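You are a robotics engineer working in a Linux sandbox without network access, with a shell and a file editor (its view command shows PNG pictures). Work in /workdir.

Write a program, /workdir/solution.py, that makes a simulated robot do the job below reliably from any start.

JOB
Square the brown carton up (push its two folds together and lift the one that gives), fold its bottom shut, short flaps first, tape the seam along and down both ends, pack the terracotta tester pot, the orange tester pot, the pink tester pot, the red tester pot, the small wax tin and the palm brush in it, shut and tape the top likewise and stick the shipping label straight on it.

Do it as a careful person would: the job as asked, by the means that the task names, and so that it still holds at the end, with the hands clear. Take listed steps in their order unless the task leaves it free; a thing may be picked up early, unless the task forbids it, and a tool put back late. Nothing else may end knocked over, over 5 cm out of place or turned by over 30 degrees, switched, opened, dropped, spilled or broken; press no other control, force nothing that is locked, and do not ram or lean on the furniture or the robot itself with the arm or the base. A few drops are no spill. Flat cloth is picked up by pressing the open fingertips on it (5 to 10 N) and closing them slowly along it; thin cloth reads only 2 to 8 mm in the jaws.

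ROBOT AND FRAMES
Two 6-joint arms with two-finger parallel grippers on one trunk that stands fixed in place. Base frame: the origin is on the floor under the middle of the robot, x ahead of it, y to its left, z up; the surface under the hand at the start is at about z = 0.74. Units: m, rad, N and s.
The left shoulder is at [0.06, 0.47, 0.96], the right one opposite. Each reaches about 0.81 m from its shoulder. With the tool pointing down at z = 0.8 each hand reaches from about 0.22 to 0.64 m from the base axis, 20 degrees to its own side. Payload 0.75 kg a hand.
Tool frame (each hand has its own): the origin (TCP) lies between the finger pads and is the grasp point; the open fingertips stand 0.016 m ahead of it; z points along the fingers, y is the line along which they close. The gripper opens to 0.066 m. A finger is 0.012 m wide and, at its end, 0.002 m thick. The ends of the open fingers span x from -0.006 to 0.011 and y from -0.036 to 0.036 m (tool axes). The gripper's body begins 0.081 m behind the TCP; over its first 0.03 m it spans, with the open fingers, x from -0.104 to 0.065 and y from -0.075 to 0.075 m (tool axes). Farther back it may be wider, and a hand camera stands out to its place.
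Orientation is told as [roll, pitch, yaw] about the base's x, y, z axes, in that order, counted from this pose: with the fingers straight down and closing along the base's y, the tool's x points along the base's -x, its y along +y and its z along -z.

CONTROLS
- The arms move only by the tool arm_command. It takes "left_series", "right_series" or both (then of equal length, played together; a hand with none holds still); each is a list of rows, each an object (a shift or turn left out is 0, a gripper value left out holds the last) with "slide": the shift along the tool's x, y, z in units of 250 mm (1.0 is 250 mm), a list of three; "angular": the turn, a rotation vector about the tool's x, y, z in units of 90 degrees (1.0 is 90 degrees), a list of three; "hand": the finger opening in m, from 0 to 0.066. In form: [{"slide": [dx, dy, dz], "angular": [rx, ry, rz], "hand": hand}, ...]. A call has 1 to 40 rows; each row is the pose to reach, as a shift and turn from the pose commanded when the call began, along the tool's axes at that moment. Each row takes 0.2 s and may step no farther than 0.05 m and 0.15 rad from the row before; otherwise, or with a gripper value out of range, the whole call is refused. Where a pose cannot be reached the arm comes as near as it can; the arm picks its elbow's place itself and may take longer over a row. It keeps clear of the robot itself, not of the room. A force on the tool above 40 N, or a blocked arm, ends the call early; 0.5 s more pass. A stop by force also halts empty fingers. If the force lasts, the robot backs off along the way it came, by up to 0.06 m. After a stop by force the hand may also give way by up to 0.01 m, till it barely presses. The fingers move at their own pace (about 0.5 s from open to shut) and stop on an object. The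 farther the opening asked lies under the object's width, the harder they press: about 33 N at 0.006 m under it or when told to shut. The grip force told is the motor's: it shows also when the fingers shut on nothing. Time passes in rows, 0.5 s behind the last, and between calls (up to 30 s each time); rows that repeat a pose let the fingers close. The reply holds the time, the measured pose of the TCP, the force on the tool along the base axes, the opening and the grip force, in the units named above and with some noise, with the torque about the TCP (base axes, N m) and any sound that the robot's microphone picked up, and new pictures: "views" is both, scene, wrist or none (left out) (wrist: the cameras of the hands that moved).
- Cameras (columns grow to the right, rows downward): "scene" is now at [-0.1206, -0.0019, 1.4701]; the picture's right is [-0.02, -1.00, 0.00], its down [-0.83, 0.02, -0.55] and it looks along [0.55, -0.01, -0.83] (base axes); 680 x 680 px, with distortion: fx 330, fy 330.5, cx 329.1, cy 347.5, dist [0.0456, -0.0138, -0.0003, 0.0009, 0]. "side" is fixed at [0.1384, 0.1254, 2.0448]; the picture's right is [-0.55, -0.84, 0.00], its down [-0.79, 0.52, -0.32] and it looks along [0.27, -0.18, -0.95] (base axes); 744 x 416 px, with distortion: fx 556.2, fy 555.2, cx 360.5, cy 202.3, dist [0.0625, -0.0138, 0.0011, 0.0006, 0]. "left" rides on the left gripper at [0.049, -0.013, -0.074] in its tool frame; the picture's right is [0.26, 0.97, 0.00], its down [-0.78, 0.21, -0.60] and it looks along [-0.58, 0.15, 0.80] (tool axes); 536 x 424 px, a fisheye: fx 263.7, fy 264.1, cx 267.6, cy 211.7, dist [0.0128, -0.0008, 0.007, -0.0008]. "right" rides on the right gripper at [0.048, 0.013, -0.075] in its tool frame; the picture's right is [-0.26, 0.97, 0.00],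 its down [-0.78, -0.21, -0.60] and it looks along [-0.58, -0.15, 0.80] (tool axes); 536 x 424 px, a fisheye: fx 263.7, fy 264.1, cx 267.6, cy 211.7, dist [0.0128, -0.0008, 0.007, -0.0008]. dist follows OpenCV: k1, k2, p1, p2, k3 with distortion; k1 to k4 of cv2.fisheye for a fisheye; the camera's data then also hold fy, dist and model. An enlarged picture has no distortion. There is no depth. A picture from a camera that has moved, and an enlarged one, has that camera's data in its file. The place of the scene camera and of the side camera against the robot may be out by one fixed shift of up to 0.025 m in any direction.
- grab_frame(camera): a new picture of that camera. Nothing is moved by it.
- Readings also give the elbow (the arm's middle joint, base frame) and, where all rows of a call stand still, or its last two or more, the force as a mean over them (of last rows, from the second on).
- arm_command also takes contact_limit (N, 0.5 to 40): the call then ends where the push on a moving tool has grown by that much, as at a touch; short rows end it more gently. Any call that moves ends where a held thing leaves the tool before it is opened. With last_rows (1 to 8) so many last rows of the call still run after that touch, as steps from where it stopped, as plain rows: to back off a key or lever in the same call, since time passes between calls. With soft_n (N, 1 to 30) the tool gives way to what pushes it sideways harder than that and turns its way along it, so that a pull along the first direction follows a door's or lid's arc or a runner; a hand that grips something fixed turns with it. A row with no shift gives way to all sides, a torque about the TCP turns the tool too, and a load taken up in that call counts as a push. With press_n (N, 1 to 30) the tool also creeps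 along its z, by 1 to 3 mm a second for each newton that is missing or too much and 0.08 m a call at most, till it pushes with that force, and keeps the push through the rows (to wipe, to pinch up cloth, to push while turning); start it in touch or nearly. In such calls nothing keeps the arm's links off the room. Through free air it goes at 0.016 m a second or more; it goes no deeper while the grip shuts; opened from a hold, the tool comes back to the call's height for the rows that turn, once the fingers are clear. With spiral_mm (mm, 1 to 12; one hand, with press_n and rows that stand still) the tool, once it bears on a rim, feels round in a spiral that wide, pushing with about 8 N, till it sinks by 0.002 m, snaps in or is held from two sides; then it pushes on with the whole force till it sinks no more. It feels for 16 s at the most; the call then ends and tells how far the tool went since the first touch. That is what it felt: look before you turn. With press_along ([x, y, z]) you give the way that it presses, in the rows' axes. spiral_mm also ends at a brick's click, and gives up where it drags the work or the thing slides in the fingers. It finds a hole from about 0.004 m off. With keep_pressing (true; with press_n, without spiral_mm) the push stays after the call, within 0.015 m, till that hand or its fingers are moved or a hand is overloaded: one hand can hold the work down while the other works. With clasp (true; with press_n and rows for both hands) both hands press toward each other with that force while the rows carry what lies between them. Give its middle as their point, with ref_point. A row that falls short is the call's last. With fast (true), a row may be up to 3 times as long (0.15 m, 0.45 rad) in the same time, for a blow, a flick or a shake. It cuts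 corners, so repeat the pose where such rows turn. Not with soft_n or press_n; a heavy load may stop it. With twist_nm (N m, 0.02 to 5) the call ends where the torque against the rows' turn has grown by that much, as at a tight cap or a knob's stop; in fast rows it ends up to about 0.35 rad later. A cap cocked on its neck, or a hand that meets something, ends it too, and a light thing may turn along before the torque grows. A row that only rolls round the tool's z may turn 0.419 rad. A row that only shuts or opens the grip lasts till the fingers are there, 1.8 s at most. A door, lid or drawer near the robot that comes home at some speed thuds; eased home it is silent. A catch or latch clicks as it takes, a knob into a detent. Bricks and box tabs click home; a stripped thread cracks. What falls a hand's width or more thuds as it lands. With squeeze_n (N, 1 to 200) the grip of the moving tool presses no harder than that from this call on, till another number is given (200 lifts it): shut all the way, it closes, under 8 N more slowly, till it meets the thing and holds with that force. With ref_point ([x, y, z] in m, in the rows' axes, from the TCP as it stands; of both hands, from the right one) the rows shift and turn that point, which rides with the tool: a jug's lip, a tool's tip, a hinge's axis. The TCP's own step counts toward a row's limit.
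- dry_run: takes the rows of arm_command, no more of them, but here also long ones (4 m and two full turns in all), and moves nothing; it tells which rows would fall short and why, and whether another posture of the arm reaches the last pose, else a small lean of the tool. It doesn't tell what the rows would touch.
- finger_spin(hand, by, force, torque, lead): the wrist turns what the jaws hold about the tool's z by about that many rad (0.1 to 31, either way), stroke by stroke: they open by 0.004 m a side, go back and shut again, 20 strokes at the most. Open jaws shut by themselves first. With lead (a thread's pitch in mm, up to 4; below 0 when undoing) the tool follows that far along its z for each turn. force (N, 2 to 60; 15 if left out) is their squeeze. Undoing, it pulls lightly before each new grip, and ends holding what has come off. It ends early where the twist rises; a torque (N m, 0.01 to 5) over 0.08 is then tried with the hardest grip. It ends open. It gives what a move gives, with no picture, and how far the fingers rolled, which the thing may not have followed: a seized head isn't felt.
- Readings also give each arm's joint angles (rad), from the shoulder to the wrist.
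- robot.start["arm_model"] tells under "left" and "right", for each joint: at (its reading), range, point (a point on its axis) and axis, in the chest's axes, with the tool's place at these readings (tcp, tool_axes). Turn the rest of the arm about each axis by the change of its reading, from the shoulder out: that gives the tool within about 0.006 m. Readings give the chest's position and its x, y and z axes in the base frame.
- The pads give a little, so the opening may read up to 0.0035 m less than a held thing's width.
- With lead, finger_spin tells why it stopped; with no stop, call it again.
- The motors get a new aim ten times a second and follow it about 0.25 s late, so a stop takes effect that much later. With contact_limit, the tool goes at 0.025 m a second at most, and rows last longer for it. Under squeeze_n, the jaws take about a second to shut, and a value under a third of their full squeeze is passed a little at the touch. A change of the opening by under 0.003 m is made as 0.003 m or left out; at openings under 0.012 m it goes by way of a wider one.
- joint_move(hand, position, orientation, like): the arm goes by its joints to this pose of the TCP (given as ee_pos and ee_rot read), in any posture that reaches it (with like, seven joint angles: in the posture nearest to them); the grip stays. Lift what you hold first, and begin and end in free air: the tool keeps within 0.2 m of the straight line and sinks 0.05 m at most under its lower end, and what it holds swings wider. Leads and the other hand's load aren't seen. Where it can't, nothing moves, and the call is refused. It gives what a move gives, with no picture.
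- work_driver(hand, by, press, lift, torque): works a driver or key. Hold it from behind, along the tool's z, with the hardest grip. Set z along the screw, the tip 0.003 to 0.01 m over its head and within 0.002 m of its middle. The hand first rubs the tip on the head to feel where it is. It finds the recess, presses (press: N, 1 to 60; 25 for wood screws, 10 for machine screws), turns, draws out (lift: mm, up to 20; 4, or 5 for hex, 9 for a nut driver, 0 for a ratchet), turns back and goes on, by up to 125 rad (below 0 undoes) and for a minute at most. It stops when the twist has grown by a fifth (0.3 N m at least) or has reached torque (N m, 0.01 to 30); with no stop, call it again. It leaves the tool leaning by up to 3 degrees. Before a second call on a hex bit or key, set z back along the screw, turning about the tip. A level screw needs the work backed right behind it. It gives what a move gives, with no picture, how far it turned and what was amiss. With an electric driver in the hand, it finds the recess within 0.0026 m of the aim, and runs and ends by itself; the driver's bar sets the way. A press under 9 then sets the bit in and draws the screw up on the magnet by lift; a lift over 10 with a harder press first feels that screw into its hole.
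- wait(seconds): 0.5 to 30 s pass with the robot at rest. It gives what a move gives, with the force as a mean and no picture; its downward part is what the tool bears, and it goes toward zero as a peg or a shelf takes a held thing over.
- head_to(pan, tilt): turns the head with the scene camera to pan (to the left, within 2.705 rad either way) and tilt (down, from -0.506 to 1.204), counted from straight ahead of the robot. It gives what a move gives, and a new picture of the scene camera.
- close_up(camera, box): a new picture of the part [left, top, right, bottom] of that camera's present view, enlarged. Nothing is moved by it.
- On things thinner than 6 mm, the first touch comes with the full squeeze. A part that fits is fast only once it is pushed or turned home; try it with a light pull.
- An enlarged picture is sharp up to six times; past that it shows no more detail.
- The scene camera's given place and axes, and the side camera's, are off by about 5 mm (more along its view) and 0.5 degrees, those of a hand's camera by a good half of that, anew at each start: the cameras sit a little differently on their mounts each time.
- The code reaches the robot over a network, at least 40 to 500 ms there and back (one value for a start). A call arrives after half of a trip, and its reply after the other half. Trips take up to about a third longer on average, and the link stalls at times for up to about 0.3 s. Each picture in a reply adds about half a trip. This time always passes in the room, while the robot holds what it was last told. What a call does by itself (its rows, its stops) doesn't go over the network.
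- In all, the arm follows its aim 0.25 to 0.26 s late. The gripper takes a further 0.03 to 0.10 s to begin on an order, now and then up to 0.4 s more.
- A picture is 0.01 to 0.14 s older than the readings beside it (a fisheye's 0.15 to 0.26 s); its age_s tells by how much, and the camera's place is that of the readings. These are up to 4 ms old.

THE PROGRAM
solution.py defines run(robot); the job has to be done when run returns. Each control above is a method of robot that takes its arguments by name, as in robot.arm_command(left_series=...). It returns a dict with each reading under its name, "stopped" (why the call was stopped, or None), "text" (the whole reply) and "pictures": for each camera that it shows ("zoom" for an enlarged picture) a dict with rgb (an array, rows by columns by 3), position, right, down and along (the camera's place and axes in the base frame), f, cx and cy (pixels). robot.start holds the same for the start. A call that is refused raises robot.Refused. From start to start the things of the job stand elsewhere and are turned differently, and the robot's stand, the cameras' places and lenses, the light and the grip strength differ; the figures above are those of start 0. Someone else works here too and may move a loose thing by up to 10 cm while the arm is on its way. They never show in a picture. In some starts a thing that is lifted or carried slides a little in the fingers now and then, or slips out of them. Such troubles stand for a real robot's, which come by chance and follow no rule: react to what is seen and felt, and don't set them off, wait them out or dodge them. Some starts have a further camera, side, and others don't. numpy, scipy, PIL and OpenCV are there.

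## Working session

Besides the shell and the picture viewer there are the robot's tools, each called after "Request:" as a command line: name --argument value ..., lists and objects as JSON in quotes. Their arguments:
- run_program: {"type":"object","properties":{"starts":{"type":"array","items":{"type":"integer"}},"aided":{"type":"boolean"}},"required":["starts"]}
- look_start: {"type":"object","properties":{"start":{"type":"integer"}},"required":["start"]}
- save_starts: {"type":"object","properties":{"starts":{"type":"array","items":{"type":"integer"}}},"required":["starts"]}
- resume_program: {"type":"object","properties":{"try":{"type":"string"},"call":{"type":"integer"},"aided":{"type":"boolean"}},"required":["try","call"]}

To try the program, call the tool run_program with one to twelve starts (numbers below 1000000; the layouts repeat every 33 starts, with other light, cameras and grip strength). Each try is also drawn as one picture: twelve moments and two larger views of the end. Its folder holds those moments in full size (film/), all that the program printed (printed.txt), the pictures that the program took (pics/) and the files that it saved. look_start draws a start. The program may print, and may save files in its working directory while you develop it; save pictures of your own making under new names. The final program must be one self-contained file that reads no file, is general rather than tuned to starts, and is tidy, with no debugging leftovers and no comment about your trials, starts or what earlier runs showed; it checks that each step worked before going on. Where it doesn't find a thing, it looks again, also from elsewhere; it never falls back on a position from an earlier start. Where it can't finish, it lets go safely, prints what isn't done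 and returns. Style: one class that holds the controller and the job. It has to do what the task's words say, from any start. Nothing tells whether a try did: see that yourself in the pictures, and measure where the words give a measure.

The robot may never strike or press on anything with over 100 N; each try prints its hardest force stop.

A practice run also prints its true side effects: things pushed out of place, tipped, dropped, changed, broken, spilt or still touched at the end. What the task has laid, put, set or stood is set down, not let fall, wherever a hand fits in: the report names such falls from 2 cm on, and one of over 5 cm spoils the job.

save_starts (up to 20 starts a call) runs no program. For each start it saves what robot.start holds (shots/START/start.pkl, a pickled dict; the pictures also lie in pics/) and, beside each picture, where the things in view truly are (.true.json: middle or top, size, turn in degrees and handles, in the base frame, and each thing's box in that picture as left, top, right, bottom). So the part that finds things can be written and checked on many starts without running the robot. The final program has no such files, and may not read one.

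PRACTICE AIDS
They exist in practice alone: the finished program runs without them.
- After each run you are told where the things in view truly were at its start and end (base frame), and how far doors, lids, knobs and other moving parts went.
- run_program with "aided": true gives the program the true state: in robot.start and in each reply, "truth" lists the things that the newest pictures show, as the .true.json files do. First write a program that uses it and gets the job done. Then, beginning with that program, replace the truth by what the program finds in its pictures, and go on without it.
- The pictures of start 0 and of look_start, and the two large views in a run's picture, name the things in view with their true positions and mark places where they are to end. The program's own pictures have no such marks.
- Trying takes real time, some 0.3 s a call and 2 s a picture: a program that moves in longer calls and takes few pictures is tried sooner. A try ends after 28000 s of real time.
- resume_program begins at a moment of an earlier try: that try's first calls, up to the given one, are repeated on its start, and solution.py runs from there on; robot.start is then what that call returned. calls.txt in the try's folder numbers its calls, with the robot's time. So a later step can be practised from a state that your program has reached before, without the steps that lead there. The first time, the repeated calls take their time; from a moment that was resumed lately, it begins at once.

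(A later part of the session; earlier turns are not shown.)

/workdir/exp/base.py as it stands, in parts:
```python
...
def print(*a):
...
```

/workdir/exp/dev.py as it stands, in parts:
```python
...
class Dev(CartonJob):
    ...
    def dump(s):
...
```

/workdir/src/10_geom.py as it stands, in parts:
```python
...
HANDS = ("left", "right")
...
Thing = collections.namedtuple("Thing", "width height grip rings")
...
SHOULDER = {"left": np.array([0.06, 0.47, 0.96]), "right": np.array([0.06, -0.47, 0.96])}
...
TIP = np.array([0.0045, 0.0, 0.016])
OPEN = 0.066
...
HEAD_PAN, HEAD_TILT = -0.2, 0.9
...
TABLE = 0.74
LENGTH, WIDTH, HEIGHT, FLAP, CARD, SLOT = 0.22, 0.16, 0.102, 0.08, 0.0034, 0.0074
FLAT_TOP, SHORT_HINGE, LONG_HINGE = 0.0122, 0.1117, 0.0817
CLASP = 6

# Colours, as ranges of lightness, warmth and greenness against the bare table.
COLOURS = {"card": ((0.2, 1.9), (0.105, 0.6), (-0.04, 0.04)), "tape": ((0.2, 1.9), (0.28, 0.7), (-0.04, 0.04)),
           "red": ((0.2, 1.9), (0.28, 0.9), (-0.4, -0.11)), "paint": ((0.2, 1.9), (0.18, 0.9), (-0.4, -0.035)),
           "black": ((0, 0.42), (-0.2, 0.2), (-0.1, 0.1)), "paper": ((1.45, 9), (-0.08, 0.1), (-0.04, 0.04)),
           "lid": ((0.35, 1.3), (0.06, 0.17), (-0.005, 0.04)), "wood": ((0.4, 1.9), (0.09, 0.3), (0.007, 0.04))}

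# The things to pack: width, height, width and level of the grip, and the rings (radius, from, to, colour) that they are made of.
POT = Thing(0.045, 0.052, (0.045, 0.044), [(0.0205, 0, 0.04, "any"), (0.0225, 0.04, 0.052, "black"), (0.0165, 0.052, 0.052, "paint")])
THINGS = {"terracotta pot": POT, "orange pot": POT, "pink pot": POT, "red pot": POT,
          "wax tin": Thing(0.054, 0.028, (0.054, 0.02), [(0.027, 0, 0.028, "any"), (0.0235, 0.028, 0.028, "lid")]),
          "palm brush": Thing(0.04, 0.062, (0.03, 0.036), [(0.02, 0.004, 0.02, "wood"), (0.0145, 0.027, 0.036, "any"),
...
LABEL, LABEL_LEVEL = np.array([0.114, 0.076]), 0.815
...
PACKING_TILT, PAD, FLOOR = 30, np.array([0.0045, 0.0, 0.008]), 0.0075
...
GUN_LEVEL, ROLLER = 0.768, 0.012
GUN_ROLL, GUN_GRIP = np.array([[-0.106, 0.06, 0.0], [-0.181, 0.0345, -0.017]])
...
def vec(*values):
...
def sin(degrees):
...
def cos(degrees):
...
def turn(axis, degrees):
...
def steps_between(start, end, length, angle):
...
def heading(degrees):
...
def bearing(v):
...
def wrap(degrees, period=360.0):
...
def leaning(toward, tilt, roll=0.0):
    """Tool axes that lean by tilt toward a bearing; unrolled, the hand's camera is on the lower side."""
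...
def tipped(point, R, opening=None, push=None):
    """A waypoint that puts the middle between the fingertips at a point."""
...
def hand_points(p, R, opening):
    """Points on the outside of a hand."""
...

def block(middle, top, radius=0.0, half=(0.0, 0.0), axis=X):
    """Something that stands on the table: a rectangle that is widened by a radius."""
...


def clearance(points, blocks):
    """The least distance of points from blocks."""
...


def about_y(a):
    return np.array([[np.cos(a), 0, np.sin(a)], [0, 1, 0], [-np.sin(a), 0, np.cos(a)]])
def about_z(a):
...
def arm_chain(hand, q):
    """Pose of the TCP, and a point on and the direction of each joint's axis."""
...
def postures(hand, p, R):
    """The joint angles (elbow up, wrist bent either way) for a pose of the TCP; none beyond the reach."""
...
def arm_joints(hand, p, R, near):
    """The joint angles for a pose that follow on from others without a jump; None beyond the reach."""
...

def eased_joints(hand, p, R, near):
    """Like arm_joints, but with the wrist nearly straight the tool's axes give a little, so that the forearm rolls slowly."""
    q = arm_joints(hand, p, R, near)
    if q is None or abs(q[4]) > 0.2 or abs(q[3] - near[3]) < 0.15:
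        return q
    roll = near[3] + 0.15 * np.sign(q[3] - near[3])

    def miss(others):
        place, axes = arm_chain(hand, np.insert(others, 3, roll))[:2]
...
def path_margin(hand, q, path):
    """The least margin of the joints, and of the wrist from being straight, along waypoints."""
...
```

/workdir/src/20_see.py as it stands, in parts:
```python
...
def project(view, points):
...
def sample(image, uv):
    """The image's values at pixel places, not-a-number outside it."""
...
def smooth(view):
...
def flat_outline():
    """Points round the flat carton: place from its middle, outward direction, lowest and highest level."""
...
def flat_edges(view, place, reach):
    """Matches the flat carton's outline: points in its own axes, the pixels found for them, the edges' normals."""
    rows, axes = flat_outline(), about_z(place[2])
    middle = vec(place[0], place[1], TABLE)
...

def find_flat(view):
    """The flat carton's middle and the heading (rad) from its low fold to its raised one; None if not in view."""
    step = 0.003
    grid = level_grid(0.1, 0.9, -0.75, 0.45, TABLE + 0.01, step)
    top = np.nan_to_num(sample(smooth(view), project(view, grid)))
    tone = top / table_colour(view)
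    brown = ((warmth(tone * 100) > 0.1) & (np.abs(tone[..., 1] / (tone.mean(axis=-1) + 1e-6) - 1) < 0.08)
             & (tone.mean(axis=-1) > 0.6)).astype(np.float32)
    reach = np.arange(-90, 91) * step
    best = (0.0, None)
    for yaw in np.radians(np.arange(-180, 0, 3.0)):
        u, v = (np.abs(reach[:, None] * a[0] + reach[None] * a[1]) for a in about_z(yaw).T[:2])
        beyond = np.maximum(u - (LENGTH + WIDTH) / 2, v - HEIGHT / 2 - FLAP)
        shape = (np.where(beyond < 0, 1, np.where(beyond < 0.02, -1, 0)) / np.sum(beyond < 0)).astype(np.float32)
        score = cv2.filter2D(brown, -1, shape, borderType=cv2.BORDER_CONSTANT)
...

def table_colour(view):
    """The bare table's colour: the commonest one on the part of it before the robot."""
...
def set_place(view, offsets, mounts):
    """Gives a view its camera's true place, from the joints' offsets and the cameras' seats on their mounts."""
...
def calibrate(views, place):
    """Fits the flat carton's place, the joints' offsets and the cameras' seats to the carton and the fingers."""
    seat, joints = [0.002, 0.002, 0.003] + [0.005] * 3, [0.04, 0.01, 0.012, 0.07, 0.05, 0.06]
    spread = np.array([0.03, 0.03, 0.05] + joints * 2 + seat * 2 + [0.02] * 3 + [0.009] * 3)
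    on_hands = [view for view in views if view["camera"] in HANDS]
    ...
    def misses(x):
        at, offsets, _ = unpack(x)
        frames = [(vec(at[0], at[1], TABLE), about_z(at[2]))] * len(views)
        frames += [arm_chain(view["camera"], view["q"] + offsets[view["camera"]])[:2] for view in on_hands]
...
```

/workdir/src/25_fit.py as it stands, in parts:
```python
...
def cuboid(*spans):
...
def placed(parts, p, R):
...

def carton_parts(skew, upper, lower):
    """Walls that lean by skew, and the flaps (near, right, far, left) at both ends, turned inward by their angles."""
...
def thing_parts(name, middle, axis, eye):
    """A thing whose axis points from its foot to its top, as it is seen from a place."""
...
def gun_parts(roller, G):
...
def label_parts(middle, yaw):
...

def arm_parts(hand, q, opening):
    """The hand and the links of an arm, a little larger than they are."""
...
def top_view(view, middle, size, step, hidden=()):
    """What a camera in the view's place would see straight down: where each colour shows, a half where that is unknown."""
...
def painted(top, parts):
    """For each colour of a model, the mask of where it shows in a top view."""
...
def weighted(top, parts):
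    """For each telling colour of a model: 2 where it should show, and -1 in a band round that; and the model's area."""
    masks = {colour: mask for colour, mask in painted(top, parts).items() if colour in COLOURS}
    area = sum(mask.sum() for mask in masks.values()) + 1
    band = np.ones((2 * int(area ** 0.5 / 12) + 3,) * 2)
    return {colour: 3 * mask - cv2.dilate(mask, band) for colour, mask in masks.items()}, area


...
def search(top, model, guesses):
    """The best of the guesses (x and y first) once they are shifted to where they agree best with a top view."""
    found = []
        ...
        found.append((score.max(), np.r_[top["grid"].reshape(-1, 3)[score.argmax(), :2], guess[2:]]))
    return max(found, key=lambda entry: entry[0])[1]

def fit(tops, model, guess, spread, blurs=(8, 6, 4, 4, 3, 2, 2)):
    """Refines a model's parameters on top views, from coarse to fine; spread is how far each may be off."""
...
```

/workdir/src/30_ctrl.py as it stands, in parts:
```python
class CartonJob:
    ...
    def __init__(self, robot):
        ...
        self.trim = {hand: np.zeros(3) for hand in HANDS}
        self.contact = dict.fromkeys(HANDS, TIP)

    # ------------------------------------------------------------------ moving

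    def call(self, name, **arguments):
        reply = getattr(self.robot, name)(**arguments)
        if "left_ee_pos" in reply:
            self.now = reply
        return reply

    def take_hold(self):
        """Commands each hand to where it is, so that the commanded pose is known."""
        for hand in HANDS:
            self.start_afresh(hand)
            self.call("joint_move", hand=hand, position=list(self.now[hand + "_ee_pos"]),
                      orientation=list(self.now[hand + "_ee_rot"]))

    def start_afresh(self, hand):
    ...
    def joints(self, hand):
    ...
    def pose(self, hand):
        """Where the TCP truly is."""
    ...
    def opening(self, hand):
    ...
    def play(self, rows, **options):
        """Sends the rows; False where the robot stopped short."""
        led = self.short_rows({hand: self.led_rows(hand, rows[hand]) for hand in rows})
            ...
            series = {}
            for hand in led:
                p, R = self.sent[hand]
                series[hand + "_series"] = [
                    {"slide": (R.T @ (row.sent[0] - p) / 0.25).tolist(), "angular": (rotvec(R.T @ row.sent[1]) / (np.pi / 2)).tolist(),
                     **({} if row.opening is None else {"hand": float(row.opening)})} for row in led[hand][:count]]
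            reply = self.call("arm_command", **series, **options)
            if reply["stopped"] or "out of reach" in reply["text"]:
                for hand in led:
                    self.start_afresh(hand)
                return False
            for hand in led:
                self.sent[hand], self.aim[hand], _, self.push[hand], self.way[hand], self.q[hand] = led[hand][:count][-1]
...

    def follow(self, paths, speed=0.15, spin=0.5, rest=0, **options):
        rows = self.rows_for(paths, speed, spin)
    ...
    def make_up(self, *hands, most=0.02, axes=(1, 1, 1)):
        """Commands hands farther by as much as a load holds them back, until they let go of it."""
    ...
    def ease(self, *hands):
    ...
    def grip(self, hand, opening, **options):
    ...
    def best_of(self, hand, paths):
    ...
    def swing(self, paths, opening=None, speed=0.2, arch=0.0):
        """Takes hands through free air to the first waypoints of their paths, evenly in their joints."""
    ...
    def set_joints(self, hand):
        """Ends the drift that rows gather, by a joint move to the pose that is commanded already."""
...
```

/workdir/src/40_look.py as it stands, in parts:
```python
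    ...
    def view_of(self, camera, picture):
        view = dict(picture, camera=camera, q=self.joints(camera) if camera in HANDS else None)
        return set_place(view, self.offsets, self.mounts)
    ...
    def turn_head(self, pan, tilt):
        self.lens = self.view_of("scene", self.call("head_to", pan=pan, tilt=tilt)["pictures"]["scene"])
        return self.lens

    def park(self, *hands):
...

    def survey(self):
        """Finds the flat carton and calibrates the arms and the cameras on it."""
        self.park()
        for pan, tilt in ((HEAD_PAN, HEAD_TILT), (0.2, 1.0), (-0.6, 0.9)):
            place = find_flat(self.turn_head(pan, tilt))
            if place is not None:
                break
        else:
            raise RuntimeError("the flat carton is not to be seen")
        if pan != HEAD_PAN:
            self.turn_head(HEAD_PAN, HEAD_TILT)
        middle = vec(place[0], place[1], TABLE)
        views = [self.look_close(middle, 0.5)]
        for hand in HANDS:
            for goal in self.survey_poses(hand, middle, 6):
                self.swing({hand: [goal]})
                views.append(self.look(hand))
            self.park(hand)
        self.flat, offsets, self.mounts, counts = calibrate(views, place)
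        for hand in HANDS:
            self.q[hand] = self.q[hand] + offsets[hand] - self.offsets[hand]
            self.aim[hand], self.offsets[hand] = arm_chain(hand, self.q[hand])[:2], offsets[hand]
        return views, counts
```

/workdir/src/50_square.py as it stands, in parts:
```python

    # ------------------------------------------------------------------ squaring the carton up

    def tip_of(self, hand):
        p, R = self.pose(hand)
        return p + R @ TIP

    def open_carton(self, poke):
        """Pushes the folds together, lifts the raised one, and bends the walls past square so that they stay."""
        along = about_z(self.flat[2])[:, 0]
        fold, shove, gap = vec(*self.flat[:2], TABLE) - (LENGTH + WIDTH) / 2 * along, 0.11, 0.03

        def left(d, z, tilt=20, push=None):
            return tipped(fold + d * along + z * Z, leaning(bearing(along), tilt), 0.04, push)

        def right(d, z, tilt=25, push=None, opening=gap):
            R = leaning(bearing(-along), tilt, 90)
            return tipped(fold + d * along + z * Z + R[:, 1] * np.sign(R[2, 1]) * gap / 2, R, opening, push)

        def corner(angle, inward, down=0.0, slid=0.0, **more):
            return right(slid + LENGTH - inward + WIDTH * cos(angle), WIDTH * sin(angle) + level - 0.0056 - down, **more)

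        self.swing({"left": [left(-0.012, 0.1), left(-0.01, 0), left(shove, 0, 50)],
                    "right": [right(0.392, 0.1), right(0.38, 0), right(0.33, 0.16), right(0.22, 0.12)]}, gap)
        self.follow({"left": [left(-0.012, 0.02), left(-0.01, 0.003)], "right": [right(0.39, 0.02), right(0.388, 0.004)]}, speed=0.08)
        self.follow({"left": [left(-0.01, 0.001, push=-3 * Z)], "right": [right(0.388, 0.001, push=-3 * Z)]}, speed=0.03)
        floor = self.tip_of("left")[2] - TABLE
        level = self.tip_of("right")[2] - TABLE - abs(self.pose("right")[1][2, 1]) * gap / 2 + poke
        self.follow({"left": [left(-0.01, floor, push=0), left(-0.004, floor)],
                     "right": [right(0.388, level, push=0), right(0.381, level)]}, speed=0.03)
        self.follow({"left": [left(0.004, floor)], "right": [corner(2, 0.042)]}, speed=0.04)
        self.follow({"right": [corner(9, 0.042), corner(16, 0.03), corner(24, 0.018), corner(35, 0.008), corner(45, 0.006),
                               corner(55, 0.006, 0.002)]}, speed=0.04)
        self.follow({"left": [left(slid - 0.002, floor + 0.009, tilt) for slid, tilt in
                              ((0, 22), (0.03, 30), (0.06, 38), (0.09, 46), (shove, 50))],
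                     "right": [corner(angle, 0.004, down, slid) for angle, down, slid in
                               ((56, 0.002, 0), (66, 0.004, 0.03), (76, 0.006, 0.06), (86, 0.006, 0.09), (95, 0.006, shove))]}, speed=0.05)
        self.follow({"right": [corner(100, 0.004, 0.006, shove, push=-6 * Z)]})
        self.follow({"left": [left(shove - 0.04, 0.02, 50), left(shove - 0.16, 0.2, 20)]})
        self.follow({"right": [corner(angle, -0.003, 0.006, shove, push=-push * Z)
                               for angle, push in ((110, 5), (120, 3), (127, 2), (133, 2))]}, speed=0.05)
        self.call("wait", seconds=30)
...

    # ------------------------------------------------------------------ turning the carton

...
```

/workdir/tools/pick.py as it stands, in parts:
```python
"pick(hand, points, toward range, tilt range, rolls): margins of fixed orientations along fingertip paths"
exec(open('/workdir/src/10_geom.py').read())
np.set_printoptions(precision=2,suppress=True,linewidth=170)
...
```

View /workdir/tmp/m.png

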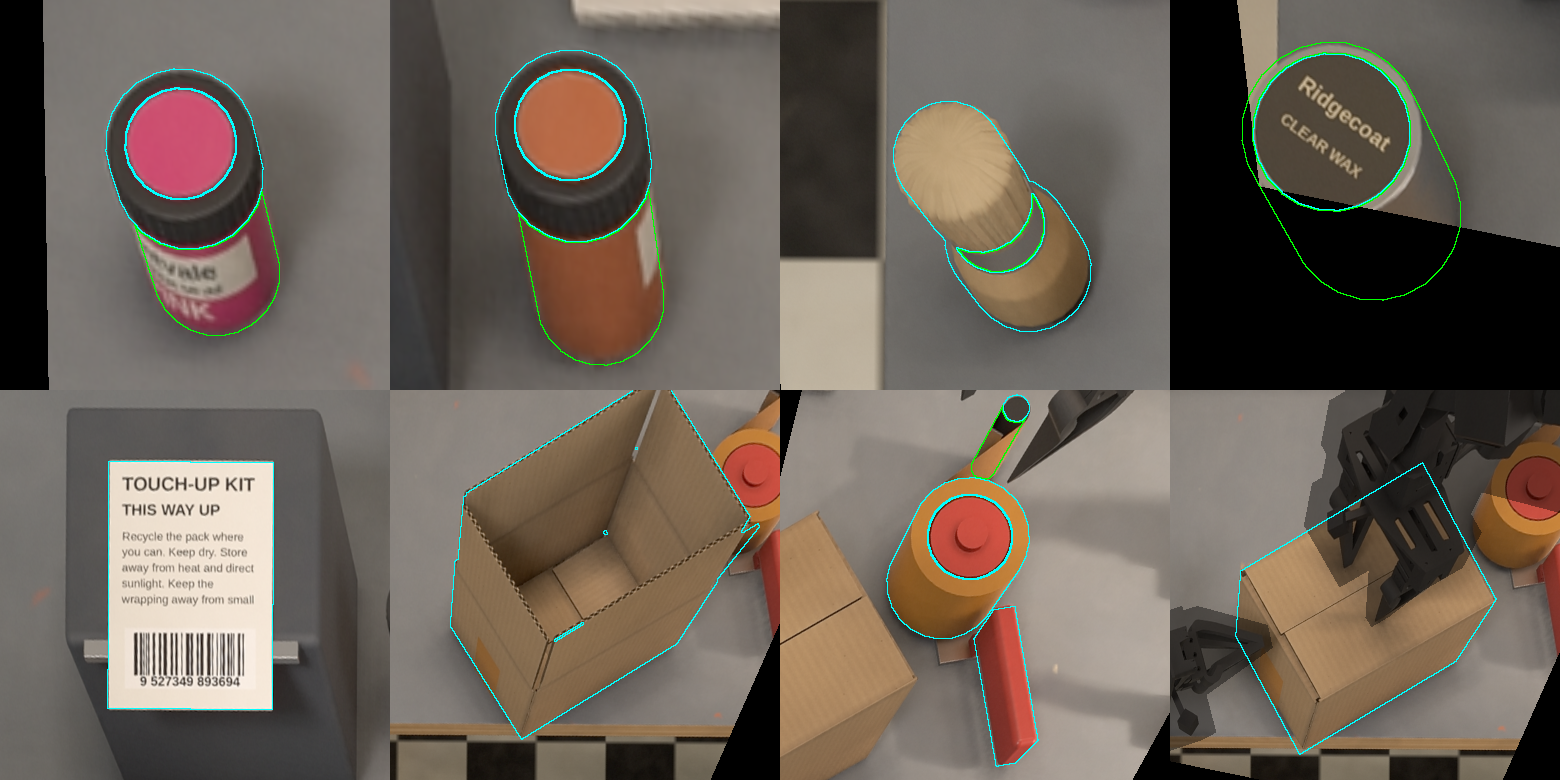

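```bash
cd /workdir && cp -r src tmp/src_v1 && python3 - <<'E'
import re
def sub(p,a,b,n=1):
    s=open(p).read(); assert a in s,(p,a); open(p,'w').write(s.replace(a,b) if n==0 else s.replace(a,b,n))
g='src/10_geom.py'
sub(g,'"black": ((0, 0.42),','"black": ((0, 0.53),')
sub(g,'''"wood": ((0.4, 1.9), (0.09, 0.3), (0.007, 0.04))}''','''"wood": ((0.4, 1.9), (0.09, 0.3), (0.007, 0.04)),
           "table": ((0.5, 1.5), (-0.06, 0.07), (-0.025, 0.025))}
PAINTS = {"terracotta pot": (0.38, -0.08), "orange pot": (0.49, -0.06), "pink pot": (0.27, -0.25), "red pot": (0.45, -0.21)}''')
s=open(g).read(); a=s.index('POT = Thing'); b=s.index('          "wax tin": Thing')
s=s[:a]+'''POT = Thing(0.045, 0.052, (0.045, 0.043), [(0.021, 0, 0.006, "paint"), (0.021, 0.006, 0.035, "any"), (0.021, 0.035, 0.04, "paint"),
                                           (0.0225, 0.04, 0.052, "black"), (0.0162, 0.052, 0.052, "paint")])
THINGS = {**dict.fromkeys(PAINTS, POT),
'''+s[b:]
s=s.replace('''CLASP = 6
''','''CLASP = 6

# Where the box is worked on, and where it is laid on its side to be turned over: x, y and the heading of its length.
WORK, ON_SIDE = np.array([[0.395, -0.19, -59.0], [0.46, -0.14, -73.0]])
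''')
a=s.index('def eased_joints'); b=s.index('    def miss(others)')
s=s[:a]+'''def eased_joints(hand, p, R, near):
    """Like arm_joints, but with the wrist nearly straight the tool's axes give a little, so that the forearm rolls slowly."""
    q = arm_joints(hand, p, R, near)
    if q is None or abs(q[3] - near[3]) < 0.05 + 0.5 * abs(q[4]):
        return q
    roll = near[3] + (0.05 + 0.5 * abs(q[4])) * np.sign(q[3] - near[3])

'''+s[b:]
s=s.replace('''def block(middle''','''def level_of(place, z):
    return vec(place[0], place[1], z)


def block(middle''')
open(g,'w').write(s)

f='src/25_fit.py'
sub(f,'''    masks = {colour: mask for colour, mask in painted(top, parts).items() if colour in COLOURS}
    area = sum(mask.sum() for mask in masks.values()) + 1
    band = np.ones((2 * int(area ** 0.5 / 12) + 3,) * 2)
    return {colour: 3 * mask - cv2.dilate(mask, band) for colour, mask in masks.items()}, area
''','''    masks = painted(top, parts)
    telling = 1 - masks.pop("any", 0)
    area = sum(mask.sum() for mask in masks.values()) + 1
    band = np.ones((2 * int(area ** 0.5 / 12) + 3,) * 2)
    return {colour: 3 * mask - telling * cv2.dilate(mask, band) for colour, mask in masks.items()}, area
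''')
sub(f,'''    """The best of the guesses (x and y first) once they are shifted to where they agree best with a top view."""''','''    """Shifts each guess (x and y first) to where it agrees best with a top view; gives the best score and its guess."""''')
sub(f,'''    return max(found, key=lambda entry: entry[0])[1]''','''    return max(found, key=lambda entry: entry[0])''')
sub(f,'''def carton_parts(''','''def flat_parts(place):
    half, rim = (LENGTH + WIDTH) / 2, HEIGHT / 2 + FLAP
    layers = [cuboid((-half, -0.03), (-rim, rim), (0, 2 * CARD)), cuboid((-0.03, half), (-rim, rim), (CARD, FLAT_TOP))]
    return placed([(points, "card") for points in layers], level_of(place, TABLE), turn(Z, place[2]))


def carton_parts(''')
sub(f,'''def arm_parts(''','''def gun_pose(place):
    """The roller's middle and the axes of the gun that lies with the middle of its grip and its heading as given."""
    G = turn(Z, place[2])
    return level_of(place, GUN_LEVEL) - G @ (GUN_GRIP * (1, 1, 0)), G


def arm_parts(''')
s=open(f).read()
s+='''

def find_flat(view):
    """The flat carton's middle and the heading from its low fold to its raised one; None if it isn't in view."""
    middle = vec(0.5, -0.2, TABLE + 0.01)
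    score, place = search(top_view(view, middle, 1.2, 0.005), flat_parts, [vec(*middle[:2], yaw) for yaw in range(-180, 0, 5)])
    place, quality = fit([top_view(view, level_of(place, middle[2]), 0.52, 0.0013)], flat_parts, place, (0.02, 0.02, 8))
    axes, along, across = turn(Z, place[2]), np.arange(-0.05, 0.0501, 0.001), np.r_[-0.12:-0.06:0.005, 0.06:0.12:0.005]
    strips = level_of(place, TABLE + FLAT_TOP) + along[:, None, None] * axes[:, 0] + across[None, :, None] * axes[:, 1]
    light = np.nan_to_num(sample(smooth(view), project(view, strips))).sum(axis=-1).mean(axis=1)
    slots = cv2.blur(light[None], (25, 1))[0] - cv2.blur(light[None], (5, 1))[0]
    place[2] += 180 * (slots[along > 0.02].max() > slots[along < -0.02].max())
    return place if quality > 0.7 else None
'''
open(f,'w').write(s)

p='src/20_see.py'; s=open(p).read(); a=s.index('def find_flat'); b=s.index('def table_colour'); s=s[:a]+s[b:]
s=s.replace('rows, axes = flat_outline(), about_z(place[2])','rows, axes = flat_outline(), turn(Z, place[2])').replace('about_z(at[2]))]','turn(Z, at[2]))]').replace('[0.03, 0.03, 0.05] + joints','[0.03, 0.03, 3] + joints')
open(p,'w').write(s)

c='src/30_ctrl.py'
sub(c,'''        self.contact = dict.fromkeys(HANDS, TIP)
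''','''        self.contact = dict.fromkeys(HANDS, TIP)
        self.heard, self.tables, self.lens = [], {}, None
        self.things, self.packed, self.carried = {}, [], None
        self.flat = self.gun = self.label = self.in_hand = self.rim = self.axis = None
''')
sub(c,'''            self.now = reply
''','''            self.now = reply
        for line in reply["text"].splitlines():
            self.heard += line[7:].split(", ") if line.startswith("heard: ") else []
''')
sub(c,'''            self.start_afresh(hand)
            self.call("joint_move", hand=hand, position=list(self.now[hand + "_ee_pos"]),
                      orientation=list(self.now[hand + "_ee_rot"]))
''','''            self.start_afresh(hand)
            self.set_joints(hand)
''')
sub(c,'''"""Sends the rows; False where the robot stopped short."""''','''"""Sends the rows; raises where the robot stops short."""''')
s=open(c).read(); a=s.index('            if reply["stopped"] or'); b=s.index('    def follow(')
s=s[:a]+'''            for hand in led:
                self.sent[hand], self.aim[hand], _, self.push[hand], self.way[hand], self.q[hand] = led[hand][:count][-1]
                del led[hand][:count]
            short = [hand for hand in led if f"{hand} hand out of reach" in reply["text"]
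                     and steps_between(self.pose(hand), self.aim[hand], 0.015, 0.08) > 1]
            if reply["stopped"] or short:
                for hand in short or HANDS:
                    self.start_afresh(hand)
                raise RuntimeError(reply["stopped"] or f"the {short[0]} hand fell short")

'''+s[b:]
s=re.sub(r'return (self\.(play|follow|move)\()',r'\1',s)
open(c,'w').write(s)

l='src/40_look.py'; s=open(l).read()
s=s.replace('''q=self.joints(camera) if camera in HANDS else None)''','''q=self.joints(camera) if camera in HANDS else None, table=self.tables.get(camera))''')
s=s.replace('''["pictures"]["scene"])
        return self.lens''','''["pictures"]["scene"])
        self.lens["table"] = self.tables.setdefault("scene", table_colour(self.lens))
        return self.lens''')
a=s.index('    def survey(self)')
s=s[:a]+'''    def survey(self):
        """Finds the flat carton and calibrates the arms and the cameras on it."""
        self.park()
        for pan, tilt in ((HEAD_PAN, HEAD_TILT), (0.2, 1.0), (-0.6, 0.9)):
            self.flat = find_flat(self.turn_head(pan, tilt))
            if self.flat is not None:
                break
        else:
            raise RuntimeError("the flat carton is not to be seen")
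        if pan != HEAD_PAN:
            self.turn_head(HEAD_PAN, HEAD_TILT)
        views = [self.find_flat()]
        place = self.flat
        for hand in HANDS:
            for goal in self.survey_poses(hand, level_of(place, TABLE), 6):
                self.swing({hand: [goal]})
                views.append(self.look(hand))
            self.tables[hand] = np.median([table_colour(view) for view in views[-6:]], axis=0)
            self.park(hand)
        self.find_flat()
        if np.abs((self.flat - place) * (1, 1, 0.003)).max() > 0.003:
            raise RuntimeError("the flat carton was moved while it was measured")
        self.flat, offsets, self.mounts, counts = calibrate(views, place)
        for hand in HANDS:
            self.q[hand] = self.q[hand] + offsets[hand] - self.offsets[hand]
            self.aim[hand], self.offsets[hand] = arm_chain(hand, self.q[hand])[:2], offsets[hand]
        self.counts = counts

    # ------------------------------------------------------------------ finding things

    def arms(self):
        return [part for hand in HANDS for part in arm_parts(hand, self.joints(hand) + self.offsets[hand], self.opening(hand))]

    def find_flat(self):
        for size in (0.62, 1.3):
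            view = self.look_close(level_of(self.flat, TABLE), size)
            place = find_flat(view)
            if place is not None:
                self.flat = place
                return view
        raise RuntimeError("the flat carton is not to be seen")

    def table_views(self, z):
        """Top views, at a level, of the table's left and right parts."""
        return [top_view(self.look_close(middle, 0.8), middle, 0.7, 0.002, self.arms()) for middle in (vec(0.5, 0.08, z), vec(0.5, -0.5, z))]

    def seek(self, tops, model, others, spread, size, least):
        """Looks closely at the likeliest places of a model, and strikes them off, till it fits at one. Gives the fit and its view."""
        for _ in range(4):
            (score, guess), top = max(((search(top, model, [np.r_[top["grid"].mean(axis=(0, 1))[:2], other] for other in others]), top)
                                       for top in tops), key=lambda entry: entry[0][0])
            middle = level_of(guess, top["grid"][0, 0, 2])
            close = top_view(self.look_close(middle, max(1.2 * size, 0.3)), middle, size, size / 300, self.arms())
            found, quality = fit([close], model, guess, spread)
            for top in tops:
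                struck = sum(painted(top, model(guess)).values()) > 0
                for seen in top["seen"].values():
                    seen[struck] = 0
            if quality > least:
                return found, close
        return None, None

    def find_gun(self):
        self.gun = self.seek(self.table_views(GUN_LEVEL), lambda x: gun_parts(*gun_pose(x)), range(-180, 180, 10), (0.01, 0.01, 6), 0.42, 0.5)[0]
        if self.gun is None:
            raise RuntimeError("the tape gun is not to be seen")

    def find_label(self):
        self.label = self.seek(self.table_views(LABEL_LEVEL), lambda x: label_parts(level_of(x, LABEL_LEVEL), x[2]),
                               range(-80, 91, 10), (0.01, 0.01, 6), 0.2, 0.45)[0]
        if self.label is None:
            raise RuntimeError("the label is not to be seen")

    def find_things(self):
        """Finds the things that are still to be packed."""
        tops, eye = self.table_views(TABLE + 0.04), set_place(self.lens, self.offsets, self.mounts)["p"]
        missing, self.things = [name for name in THINGS if name not in self.packed], {}
        for name in list(missing):
            name = name if name not in PAINTS else next(name for name in missing if name in PAINTS)
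            middle = TABLE + THINGS[name].height / 2
            place, top = self.seek(tops, lambda x: thing_parts(name, level_of(x, middle), Z, eye), [()], (0.01, 0.01), 0.14, 0.35)
            if place is None:
                raise RuntimeError(f"the {name} is not to be seen")
            if name in PAINTS:
                paint = np.median(top["tones"][painted(top, thing_parts(name, level_of(place, middle), Z, eye)[-1:])["paint"] > 0], axis=0)
                name = min(set(missing) & set(PAINTS), key=lambda name: np.linalg.norm(paint[1:] - PAINTS[name]))
            missing.remove(name)
            self.things[name] = level_of(place, TABLE)

    def find_box(self, upper, lower=None, lying=False):
        """Fits the box, with its flaps about at the given angles, or shut below. Gives its skew and its upper flaps' angles."""
        height = WIDTH / 2 + CARD if lying else HEIGHT / 2 + (FLAP if lower == 0 else 0.001)

        def model(x):
            parts = carton_parts(x[3], x[4:], [90 if lower is None else lower] * 4)
            level = height * cos(x[3]) if lying else height
            return placed(parts, level_of(x, TABLE + level), turn(Z, x[2]) @ turn(X, 90 * lying))

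        middle = level_of(self.rim, TABLE + 1.4 * height)
        hidden, guess = self.arms() + gun_parts(*gun_pose(self.gun)), np.r_[middle[:2], bearing(self.axis), 0, upper]
        for size in (0.5, 0.8):
            view = self.look_close(middle, size)
            if size > 0.5:
                turns = [guess + yaw * np.eye(8)[2] for yaw in range(-48, 49, 6)]
                guess = search(top_view(view, middle, size, 0.004, hidden), model, turns)[1]
            x, quality = fit([top_view(view, level_of(guess, middle[2]), 0.5, 0.0012, hidden)], model, guess,
                             [0.02, 0.02, 10, 15 if lying else 3] + [1 if angle == 90 else 8 for angle in upper],
                             (16, 12, 8, 8, 6, 4, 4, 3, 2, 2))
            if quality > 0.8:
                self.rim, self.axis = level_of(x, TABLE + height + (not lying) * HEIGHT / 2), heading(x[2])
                return x[3], x[4:]
        raise RuntimeError("the carton isn't as it should be")
'''
open(l,'w').write(s)
E
cat > src/45_carry.py <<'E'

    # ------------------------------------------------------------------ moving the things

    def fixtures(self):
        """The label's feeder, the tape gun as it lies and the open box, as blocks."""
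        (roller, G), ahead = gun_pose(self.gun), heading(self.label[2])
        found = [block(self.label + 0.014 * ahead, LABEL_LEVEL, 0, (0.072, 0.06), ahead), block(roller + G @ GUN_ROLL, 0.797, 0.054),
                 block(roller + G @ vec(-0.23, 0.0345, 0), 0.785, 0, (0.065, 0.011), G[:, 0]),
                 block(roller + G @ vec(-0.03, 0.015, 0), 0.795, 0.02, (0.03, 0), G @ heading(-27))]
        return found + ([] if self.rim is None else [block(self.rim, self.rim[2] + FLAP, CARD, (LENGTH / 2, WIDTH / 2), self.axis)])

    def standing(self, name):
        return block(self.things[name], TABLE + THINGS[name].height, THINGS[name].width / 2)

    @staticmethod
    def holding(name, foot, R, up=0.0, opening=None):
        """A waypoint that has the pads at the grip of a thing which stands on a point."""
        return foot + (THINGS[name].grip[1] + up) * Z - R @ PAD, R, opening

    @staticmethod
    def gape(name):
        return min(OPEN, THINGS[name].width + 0.015)

    def grasp(self, hand, name, foot, tilt, rise):
        """The best axes of the tool, at a tilt, with which a hand can come down on a thing and lift it; None if there are none."""
        rated, others = [], self.fixtures() + [self.standing(other) for other in self.things if other != name]
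        for aside in range(-180, 180, 6):
            R = leaning(bearing(foot - SHOULDER[hand]) + aside, tilt)
            path = [self.holding(name, foot, R, up) for up in (rise, 0)]
            reach = min((path_margin(hand, q, path) for q in postures(hand, *path[0][:2])[:1]), default=-1.0)
            points = hand_points(*path[1][:2], self.gape(name))
            room = clearance(points, others + [PLATFORM]) if reach > 0.03 else 0.0
            if room > 0.003:
                rated.append((min(room, 0.02) / 0.02 + min(reach, 0.2) / 0.4 - abs(aside) / 400, R))
        return max(rated, key=lambda entry: entry[0], default=(0, None))[1]

    def pick(self, hand, name, R, rise):
        """Takes a thing by its grip, once the hand's camera has seen it there."""
        thing = THINGS[name]
        self.approach({hand: [self.holding(name, self.things[name], R, up) for up in (max(rise, 0.09), 0.06)]}, self.gape(name))
        self.make_up(hand)
        view, middle = self.look(hand), self.things[name] + thing.height / 2 * Z
        place, quality = fit([top_view(view, middle, 0.2, 0.0006, self.arms())],
                             lambda x: thing_parts(name, level_of(x, middle[2]), Z, view["p"]), middle[:2], (0.01, 0.01), (12, 8, 6, 4, 3, 2))
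        if quality < 0.25 or np.linalg.norm(place - middle[:2]) > 0.015:
            raise RuntimeError(f"the {name} is not where it was")
        foot = level_of(place, TABLE)
        self.follow({hand: [self.holding(name, foot, R, 0.035)]}, speed=0.08)
        self.make_up(hand)
        self.follow({hand: [self.holding(name, foot, R)]}, speed=0.06)
        self.grip(hand, 0.0, squeeze_n=22)
        if abs(self.opening(hand) - thing.grip[0]) > 0.008:
            raise RuntimeError(f"the fingers missed the {name}")
        self.carried = (hand, name, foot, R)
        self.ease(hand)
        self.follow({hand: [self.holding(name, foot, R, 0.02)]}, speed=0.05)
        self.follow({hand: [self.holding(name, foot, R, rise)]}, speed=0.12)

    def put(self, hand, name, foot, R, rise):
        self.swing({hand: [self.holding(name, foot, R, up) for up in (rise, 0)]}, speed=0.15)
        self.make_up(hand)
        self.follow({hand: [self.holding(name, foot, R, 0.03)]}, speed=0.08)
        self.make_up(hand)
        self.follow({hand: [self.holding(name, foot, R, 0.002)]}, speed=0.04)
        if self.opening(hand) < 0.02:
            raise RuntimeError(f"the {name} was lost")
        self.grip(hand, THINGS[name].width + 0.009, squeeze_n=200)
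        self.carried = None
        self.follow({hand: [self.holding(name, foot, R, rise)]}, speed=0.1)
        self.ease(hand)

    def free_spots(self, name, zones):
        """Places on the bare table, clear of zones, where a thing can stand."""
        others = self.fixtures() + [self.standing(other) for other in self.things if other != name]
        leftmost = max([self.label[1] + 0.03] + [place[1] for place in self.things.values()])
        for top in self.table_views(TABLE):
            bare = cv2.blur(top["seen"]["table"], (33, 33))[::10, ::10] > 0.9
            for spot in top["grid"][::10, ::10][bare]:
                if 0.285 < spot[0] < 0.62 and spot[1] < leftmost and clearance(spot[None], zones) > 0 and clearance(spot[None], others) > 0.05:
                    yield spot

    def shift_thing(self, name, spots):
        """Sets a thing on the first of the spots that a hand can take it to."""
        ways = [(hand, tilt, self.grasp(hand, name, self.things[name], tilt, 0.09)) for hand in HANDS for tilt in (15, 30, 38, 46)]
        for spot, (hand, tilt, taking) in itertools.product(spots, ways):
            putting = None if taking is None else self.grasp(hand, name, spot, tilt, 0.09)
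            if putting is not None:
                self.pick(hand, name, taking, 0.09)
                self.put(hand, name, spot, putting, 0.09)
                self.things[name] = spot
                return self.park(hand)
        raise RuntimeError(f"no hand can move the {name} aside")
E
python3 - <<'E'
p='/workdir/src/50_square.py'; s=open(p).read()
a=s.index('    # ------------------------------------------------------------------ turning the carton')
head='''
    # ------------------------------------------------------------------ squaring the carton up

    def tip_of(self, hand):
        p, R = self.pose(hand)
        return p + R @ TIP

    def flat_way(self, place):
        """The ground that the flat carton sweeps on its way to a place, with that where the box is worked on, as blocks."""
        way = [self.flat + t * vec(*(place - self.flat)[:2], wrap(place[2] - self.flat[2])) for t in np.linspace(0.15, 1, 7)]
        return [block(at, 1.0, 0, ((LENGTH + WIDTH) / 2, HEIGHT / 2 + FLAP), heading(at[2])) for at in way]

    def rate_place(self, place):
        """What speaks against squaring the carton at a place, and the things that are in the way of it."""
        left, right, corner = fold_holds(place)
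        paths = {"left": [left(-0.012, 0.1), left(-0.012, 0), left(SHOVE, 0.01, 50)],
                 "right": [right(0.392, 0.1), right(0.39, 0), corner(55, 0), corner(95, 0, slid=SHOVE), corner(133, 0, slid=SHOVE)]}
        reach = min(max([-1] + [path_margin(hand, q, path) for q in postures(hand, *path[0][:2])]) for hand, path in paths.items())
        if reach < 0.05:
            return np.inf, []
        hands = np.concatenate([hand_points(*path[1][:2], 0.04) for path in paths.values()])
        way = self.flat_way(place)
        outlines = np.concatenate([outline(ground) for ground in way])
        room = min(clearance(np.r_[hands, outlines], self.fixtures()), max(outline(way[0])[:, 0].max(), 0.6) + 0.01 - outlines[:, 0].max())
        names = [name for name, foot in self.things.items() if clearance(hands, [self.standing(name)]) < 0.008
                 or clearance(foot[None], way + WORK_GROUND) < THINGS[name].width / 2 + 0.015]
        return len(names) + abs(place[2] + 72) / 15 + 5 * max(0.2 - reach, 0) + 400 * max(0.01 - room, 0) + 20 * max(0.35 - left(0, 0)[0][0], 0), names

    def make_room(self):
        """Chooses where to square the carton, takes the things out of the way and drags it there."""
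        self.find_flat()
        self.find_things()
        places = [vec(*(vec(x, y, 0) + (LENGTH + WIDTH) / 2 * heading(yaw))[:2], yaw)
                  for x in np.arange(0.32, 0.41, 0.02) for y in np.arange(-0.1, 0.07, 0.015) for yaw in (-64, -72, -80)]
        place = min(places, key=lambda place: self.rate_place(place)[0] + np.linalg.norm((place - self.flat)[:2]))
        zones = [(*ground[:3], 0.055, 1.0) for ground in self.flat_way(place) + WORK_GROUND]
        zones += [block(place - 0.22 * heading(place[2]), 1.0, 0.08), block(place + 0.22 * heading(place[2]), 1.0, 0.11),
                  block(self.gun - 0.04 * heading(self.gun[2]), 1.0, 0.11)]
        for name in sorted(self.rate_place(place)[1], key=lambda name: self.things[name][1]):
            spots = self.free_spots(name, zones)
            self.shift_thing(name, sorted(spots, key=lambda spot: np.linalg.norm(spot - self.things[name])))
        for _ in range(3):
            self.find_flat()
            if np.linalg.norm((place - self.flat)[:2]) < 0.008 and abs(wrap(place[2] - self.flat[2])) < 3:
                return
            self.drag_flat(place)
        raise RuntimeError("the flat carton didn't follow the hand")

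    def drag_flat(self, place):
        """Presses the open fingertips on the flat carton and slides it along the table."""
        change = vec(*(place - self.flat)[:2], wrap(place[2] - self.flat[2]))
        pull = 2.5 * change * (1, 1, 0) / max(np.linalg.norm(change[:2]), 0.01)

        def on(t, roll, up=0.0, push=None):
            at = self.flat + t * change
            return tipped(level_of(at + 0.02 * heading(at[2]), TABLE + 0.009 + up), leaning(at[2] + roll, 0), OPEN, push)

        path = self.best_of("right", [[on(0, roll, 0.1), on(0, roll, 0.012), on(0, roll, 0, -10 * Z), on(0.02, roll, 0, pull - 10 * Z),
                                       *(on(t, roll) for t in (0.25, 0.5, 0.75, 1)), on(1, roll, 0, -3 * Z), on(1, roll, 0.01, 0), on(1, roll, 0.1)]
                                      for roll in (0, 90, 180, 270)])
        self.approach({"right": path[:2]}, OPEN)
        self.follow({"right": path[2:-1]}, speed=0.05, spin=0.25)
        self.follow({"right": path[-1:]})
        self.park("right")

    def open_carton(self, poke):
        """Pushes the folds together, lifts the raised one, and bends the walls past square so that they stay."""
        left, right, corner = fold_holds(self.flat)
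        self.swing({"left": [left(-0.012, 0.1), left(-0.01, 0), left(SHOVE, 0, 50)],
                    "right": [right(0.392, 0.1), right(0.38, 0), right(0.33, 0.16), right(0.22, 0.12)]}, 0.03)
        self.follow({"left": [left(-0.012, 0.02), left(-0.01, 0.003)], "right": [right(0.39, 0.02), right(0.388, 0.004)]}, speed=0.08)
        self.follow({"left": [left(-0.01, 0.001, push=-3 * Z)], "right": [right(0.388, 0.001, push=-3 * Z)]}, speed=0.03)
        floor = self.tip_of("left")[2] - TABLE
        level = self.tip_of("right")[2] - TABLE - abs(self.pose("right")[1][2, 1]) * 0.015 + poke
        corner = fold_holds(self.flat, level)[2]
        self.follow({"left": [left(-0.01, floor, push=0), left(-0.004, floor)],
                     "right": [right(0.388, level, push=0), right(0.381, level)]}, speed=0.03)
        self.follow({"left": [left(0.004, floor)], "right": [corner(2, 0.042)]}, speed=0.04)
        self.follow({"right": [corner(9, 0.042), corner(16, 0.03), corner(24, 0.018), corner(35, 0.008), corner(45, 0.006)]}, speed=0.04)
        if (self.tip_of("right") - self.tip_of("left")) @ heading(self.flat[2]) > 0.353:
            self.follow({"right": [corner(angle, -0.004) for angle in (35, 20, 2)] + [right(0.395, level), right(0.395, 0.1)]}, speed=0.04)
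            raise RuntimeError("the folds didn't give")
        self.follow({"left": [left(slid - 0.002, floor + rise, tilt) for slid, rise, tilt in
                              ((0.004, 0, 20), (0, 0.009, 22), (0.03, 0.009, 30), (0.06, 0.009, 38), (0.09, 0.009, 46), (SHOVE, 0.009, 50))],
                     "right": [corner(angle, 0.004, down, slid) for angle, down, slid in
                               ((55, 0.002, 0), (56, 0.002, 0), (66, 0.004, 0.03), (76, 0.006, 0.06), (86, 0.006, 0.09), (95, 0.006, SHOVE))]},
                    speed=0.05)
        self.follow({"right": [corner(100, 0.004, 0.006, SHOVE, push=-6 * Z)]})
        self.follow({"left": [left(SHOVE - 0.04, 0.02, 50), left(SHOVE - 0.06, 0.08, 45), left(SHOVE - 0.16, 0.2, 20)]})
        self.follow({"right": [corner(angle, -0.003, 0.006, SHOVE, push=-push * Z)
                               for angle, push in ((110, 5), (120, 3), (127, 2), (133, 2))]}, speed=0.05)
        self.call("wait", seconds=30)
        self.follow({"right": [corner(angle, -0.003, 0.002, SHOVE, push=0) for angle in (125, 115, 105)]
                     + [corner(98, -0.008, -0.01, SHOVE, opening=0.05), corner(92, -0.02, -0.06, SHOVE, opening=0.05)]}, speed=0.05)
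        self.rim, self.axis = level_of(self.flat + 0.03 * heading(self.flat[2]), TABLE), heading(self.flat[2])
        self.park()

'''
open(p,'w').write(head+s[a:])
g='/workdir/src/10_geom.py'; s=open(g).read()
s=s.replace('CLASP = 6\n','CLASP, SHOVE = 6, 0.11\n')
s=s.replace('''def clearance(''','''def outline(ground):
    """Points on the table round a block's rectangle."""
    middle, axes, half = ground[:3]
    own = [pair for t in np.linspace(-1, 1, 17) for side in (-1, 1) for pair in ((t, side), (side, t))]
    return np.c_[middle + own * half @ axes, np.full(len(own), TABLE)]


def clearance(''')
s=s.replace('''def about_y(a)''','''def fold_holds(place, level=0.009):
    """Waypoints on the flat carton's middle line: for the left fingertips, the right hand's lower one, and that at the rising fold."""
    along = heading(place[2])
    fold = level_of(place, TABLE) - (LENGTH + WIDTH) / 2 * along

    def left(d, z, tilt=20, push=None):
        return tipped(fold + d * along + z * Z, leaning(place[2], tilt), 0.04, push)

    def right(d, z, push=None, opening=0.03):
        R = leaning(place[2] + 180, 25, 90)
        return tipped(fold + d * along + z * Z + 0.015 * R[:, 1] * np.sign(R[2, 1]), R, opening, push)

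    def corner(angle, inward, down=0.0, slid=0.0, **more):
        return right(slid + LENGTH - inward + WIDTH * cos(angle), WIDTH * sin(angle) + level - 0.0056 - down, **more)

    return left, right, corner


PLATFORM = block((-0.13, 0), 0.85, 0, (0.31, 0.8))
WORK_GROUND = [block(WORK, 1.0, 0.02, (0.115, 0.1), heading(WORK[2])), block(ON_SIDE, 1.0, 0.01, (0.115, 0.09), heading(ON_SIDE[2]))]


def about_y(a)''')
open(g,'w').write(s)
E
cat > tmp/t.py <<'E'
import sys; sys.path.insert(0,'tools')
from lib import *
import warnings; warnings.simplefilter('ignore')
NAMES={'terracotta tester pot':'terracotta pot','orange tester pot':'orange pot','pink tester pot':'pink pot','red tester pot':'red pot','small wax tin':'wax tin','palm brush':'palm brush'}
import lay
D={}
for s in range(23):
    v=loadview(f'shots/{s}/pics/000_scene'); v['table']=table_colour(v); T=truth(s); c,yaw=lay.carton(T)
    f=find_flat(v); off=c-f[:2] if f is not None else 0*c
    m=lambda x:gun_parts(*gun_pose(x)); mid=vec(.5,-.5,GUN_LEVEL)
    sc,x=search(top_view(v,mid,.7,.003),m,[vec(.5,-.5,a) for a in range(-60,60,10)]); x,a=fit([top_view(v,level_of(x,GUN_LEVEL),.42,.0014)],m,x,(.01,.01,6)); x[:2]+=off
    L=T['shipping label']; D[s]=dict(flat=vec(*c,yaw),gun=x,label=vec(*L['centre'][:2],wrap(L['yaw']+90,180)),things={n:vec(*T[k]['centre'][:2],TABLE) for k,n in NAMES.items() if k in T})
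    print(s,None if f is None else np.round(np.r_[off*1000,wrap(f[2]-yaw)]),x,round(a,2),len(D[s]['things']))
pickle.dump(D,open('tmp/layouts.pk','wb'))
E
python3 tmp/t.py
```

```text
0 [-26.   7.   0.] [ 0.425 -0.56  -8.147] 0.7 6
1 [-10.   8.   0.] [ 0.523 -0.615 27.531] 0.62 6
2 [15. 10. -1.] [  0.411  -0.616 -11.817] 0.64 6
3 [ 18. -23.   0.] [  0.414  -0.585 -11.375] 0.58 6
4 [ 18. -11.  -0.] [ 0.506 -0.538  6.986] 0.62 6
5 [-15. -18.   1.] [ 0.513 -0.543 -1.503] 0.51 6
6 [  3. -27.   1.] [ 0.45  -0.555  2.558] 0.56 6
7 [  4. -23.   0.] [ 0.418 -0.631  9.869] 0.63 6
8 [  5. -22.   1.] [ 0.452 -0.524 10.727] 0.6 6
9 [ 7. 13.  0.] [ 0.434 -0.475  2.623] 0.54 6
10 [-5. 19. -0.] [ 0.482 -0.626 -0.228] 0.59 6
11 [1. 1. 0.] [ 0.428 -0.579 10.373] 0.57 6
12 [-7.  3. -0.] [ 0.478 -0.605 -0.857] 0.63 6
13 [ 24. -27.  -1.] [ 0.451 -0.662 -9.506] 0.54 6
14 [-24.  15.   1.] [ 0.438 -0.541  3.673] 0.75 6
15 [ 9. 18.  1.] [ 0.505 -0.524  0.106] 0.57 6
16 [25. -2.  0.] [ 0.492 -0.519 13.651] 0.56 6
17 [8. 8. 0.] [ 0.483 -0.539  9.953] 0.65 6
18 [19. -9. -0.] [ 0.568 -0.459  0.424] -0.55 6
19 [11. 13.  0.] [ 0.427 -0.582 10.026] 0.56 6
20 [23.  7.  1.] [ 0.503 -0.509 -5.881] 0.57 6
21 [18. -7.  1.] [ 0.459 -0.592 -7.799] 0.68 6
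22 [21. -4.  0.] [ 0.473 -0.433  9.812] 0.05 6
```

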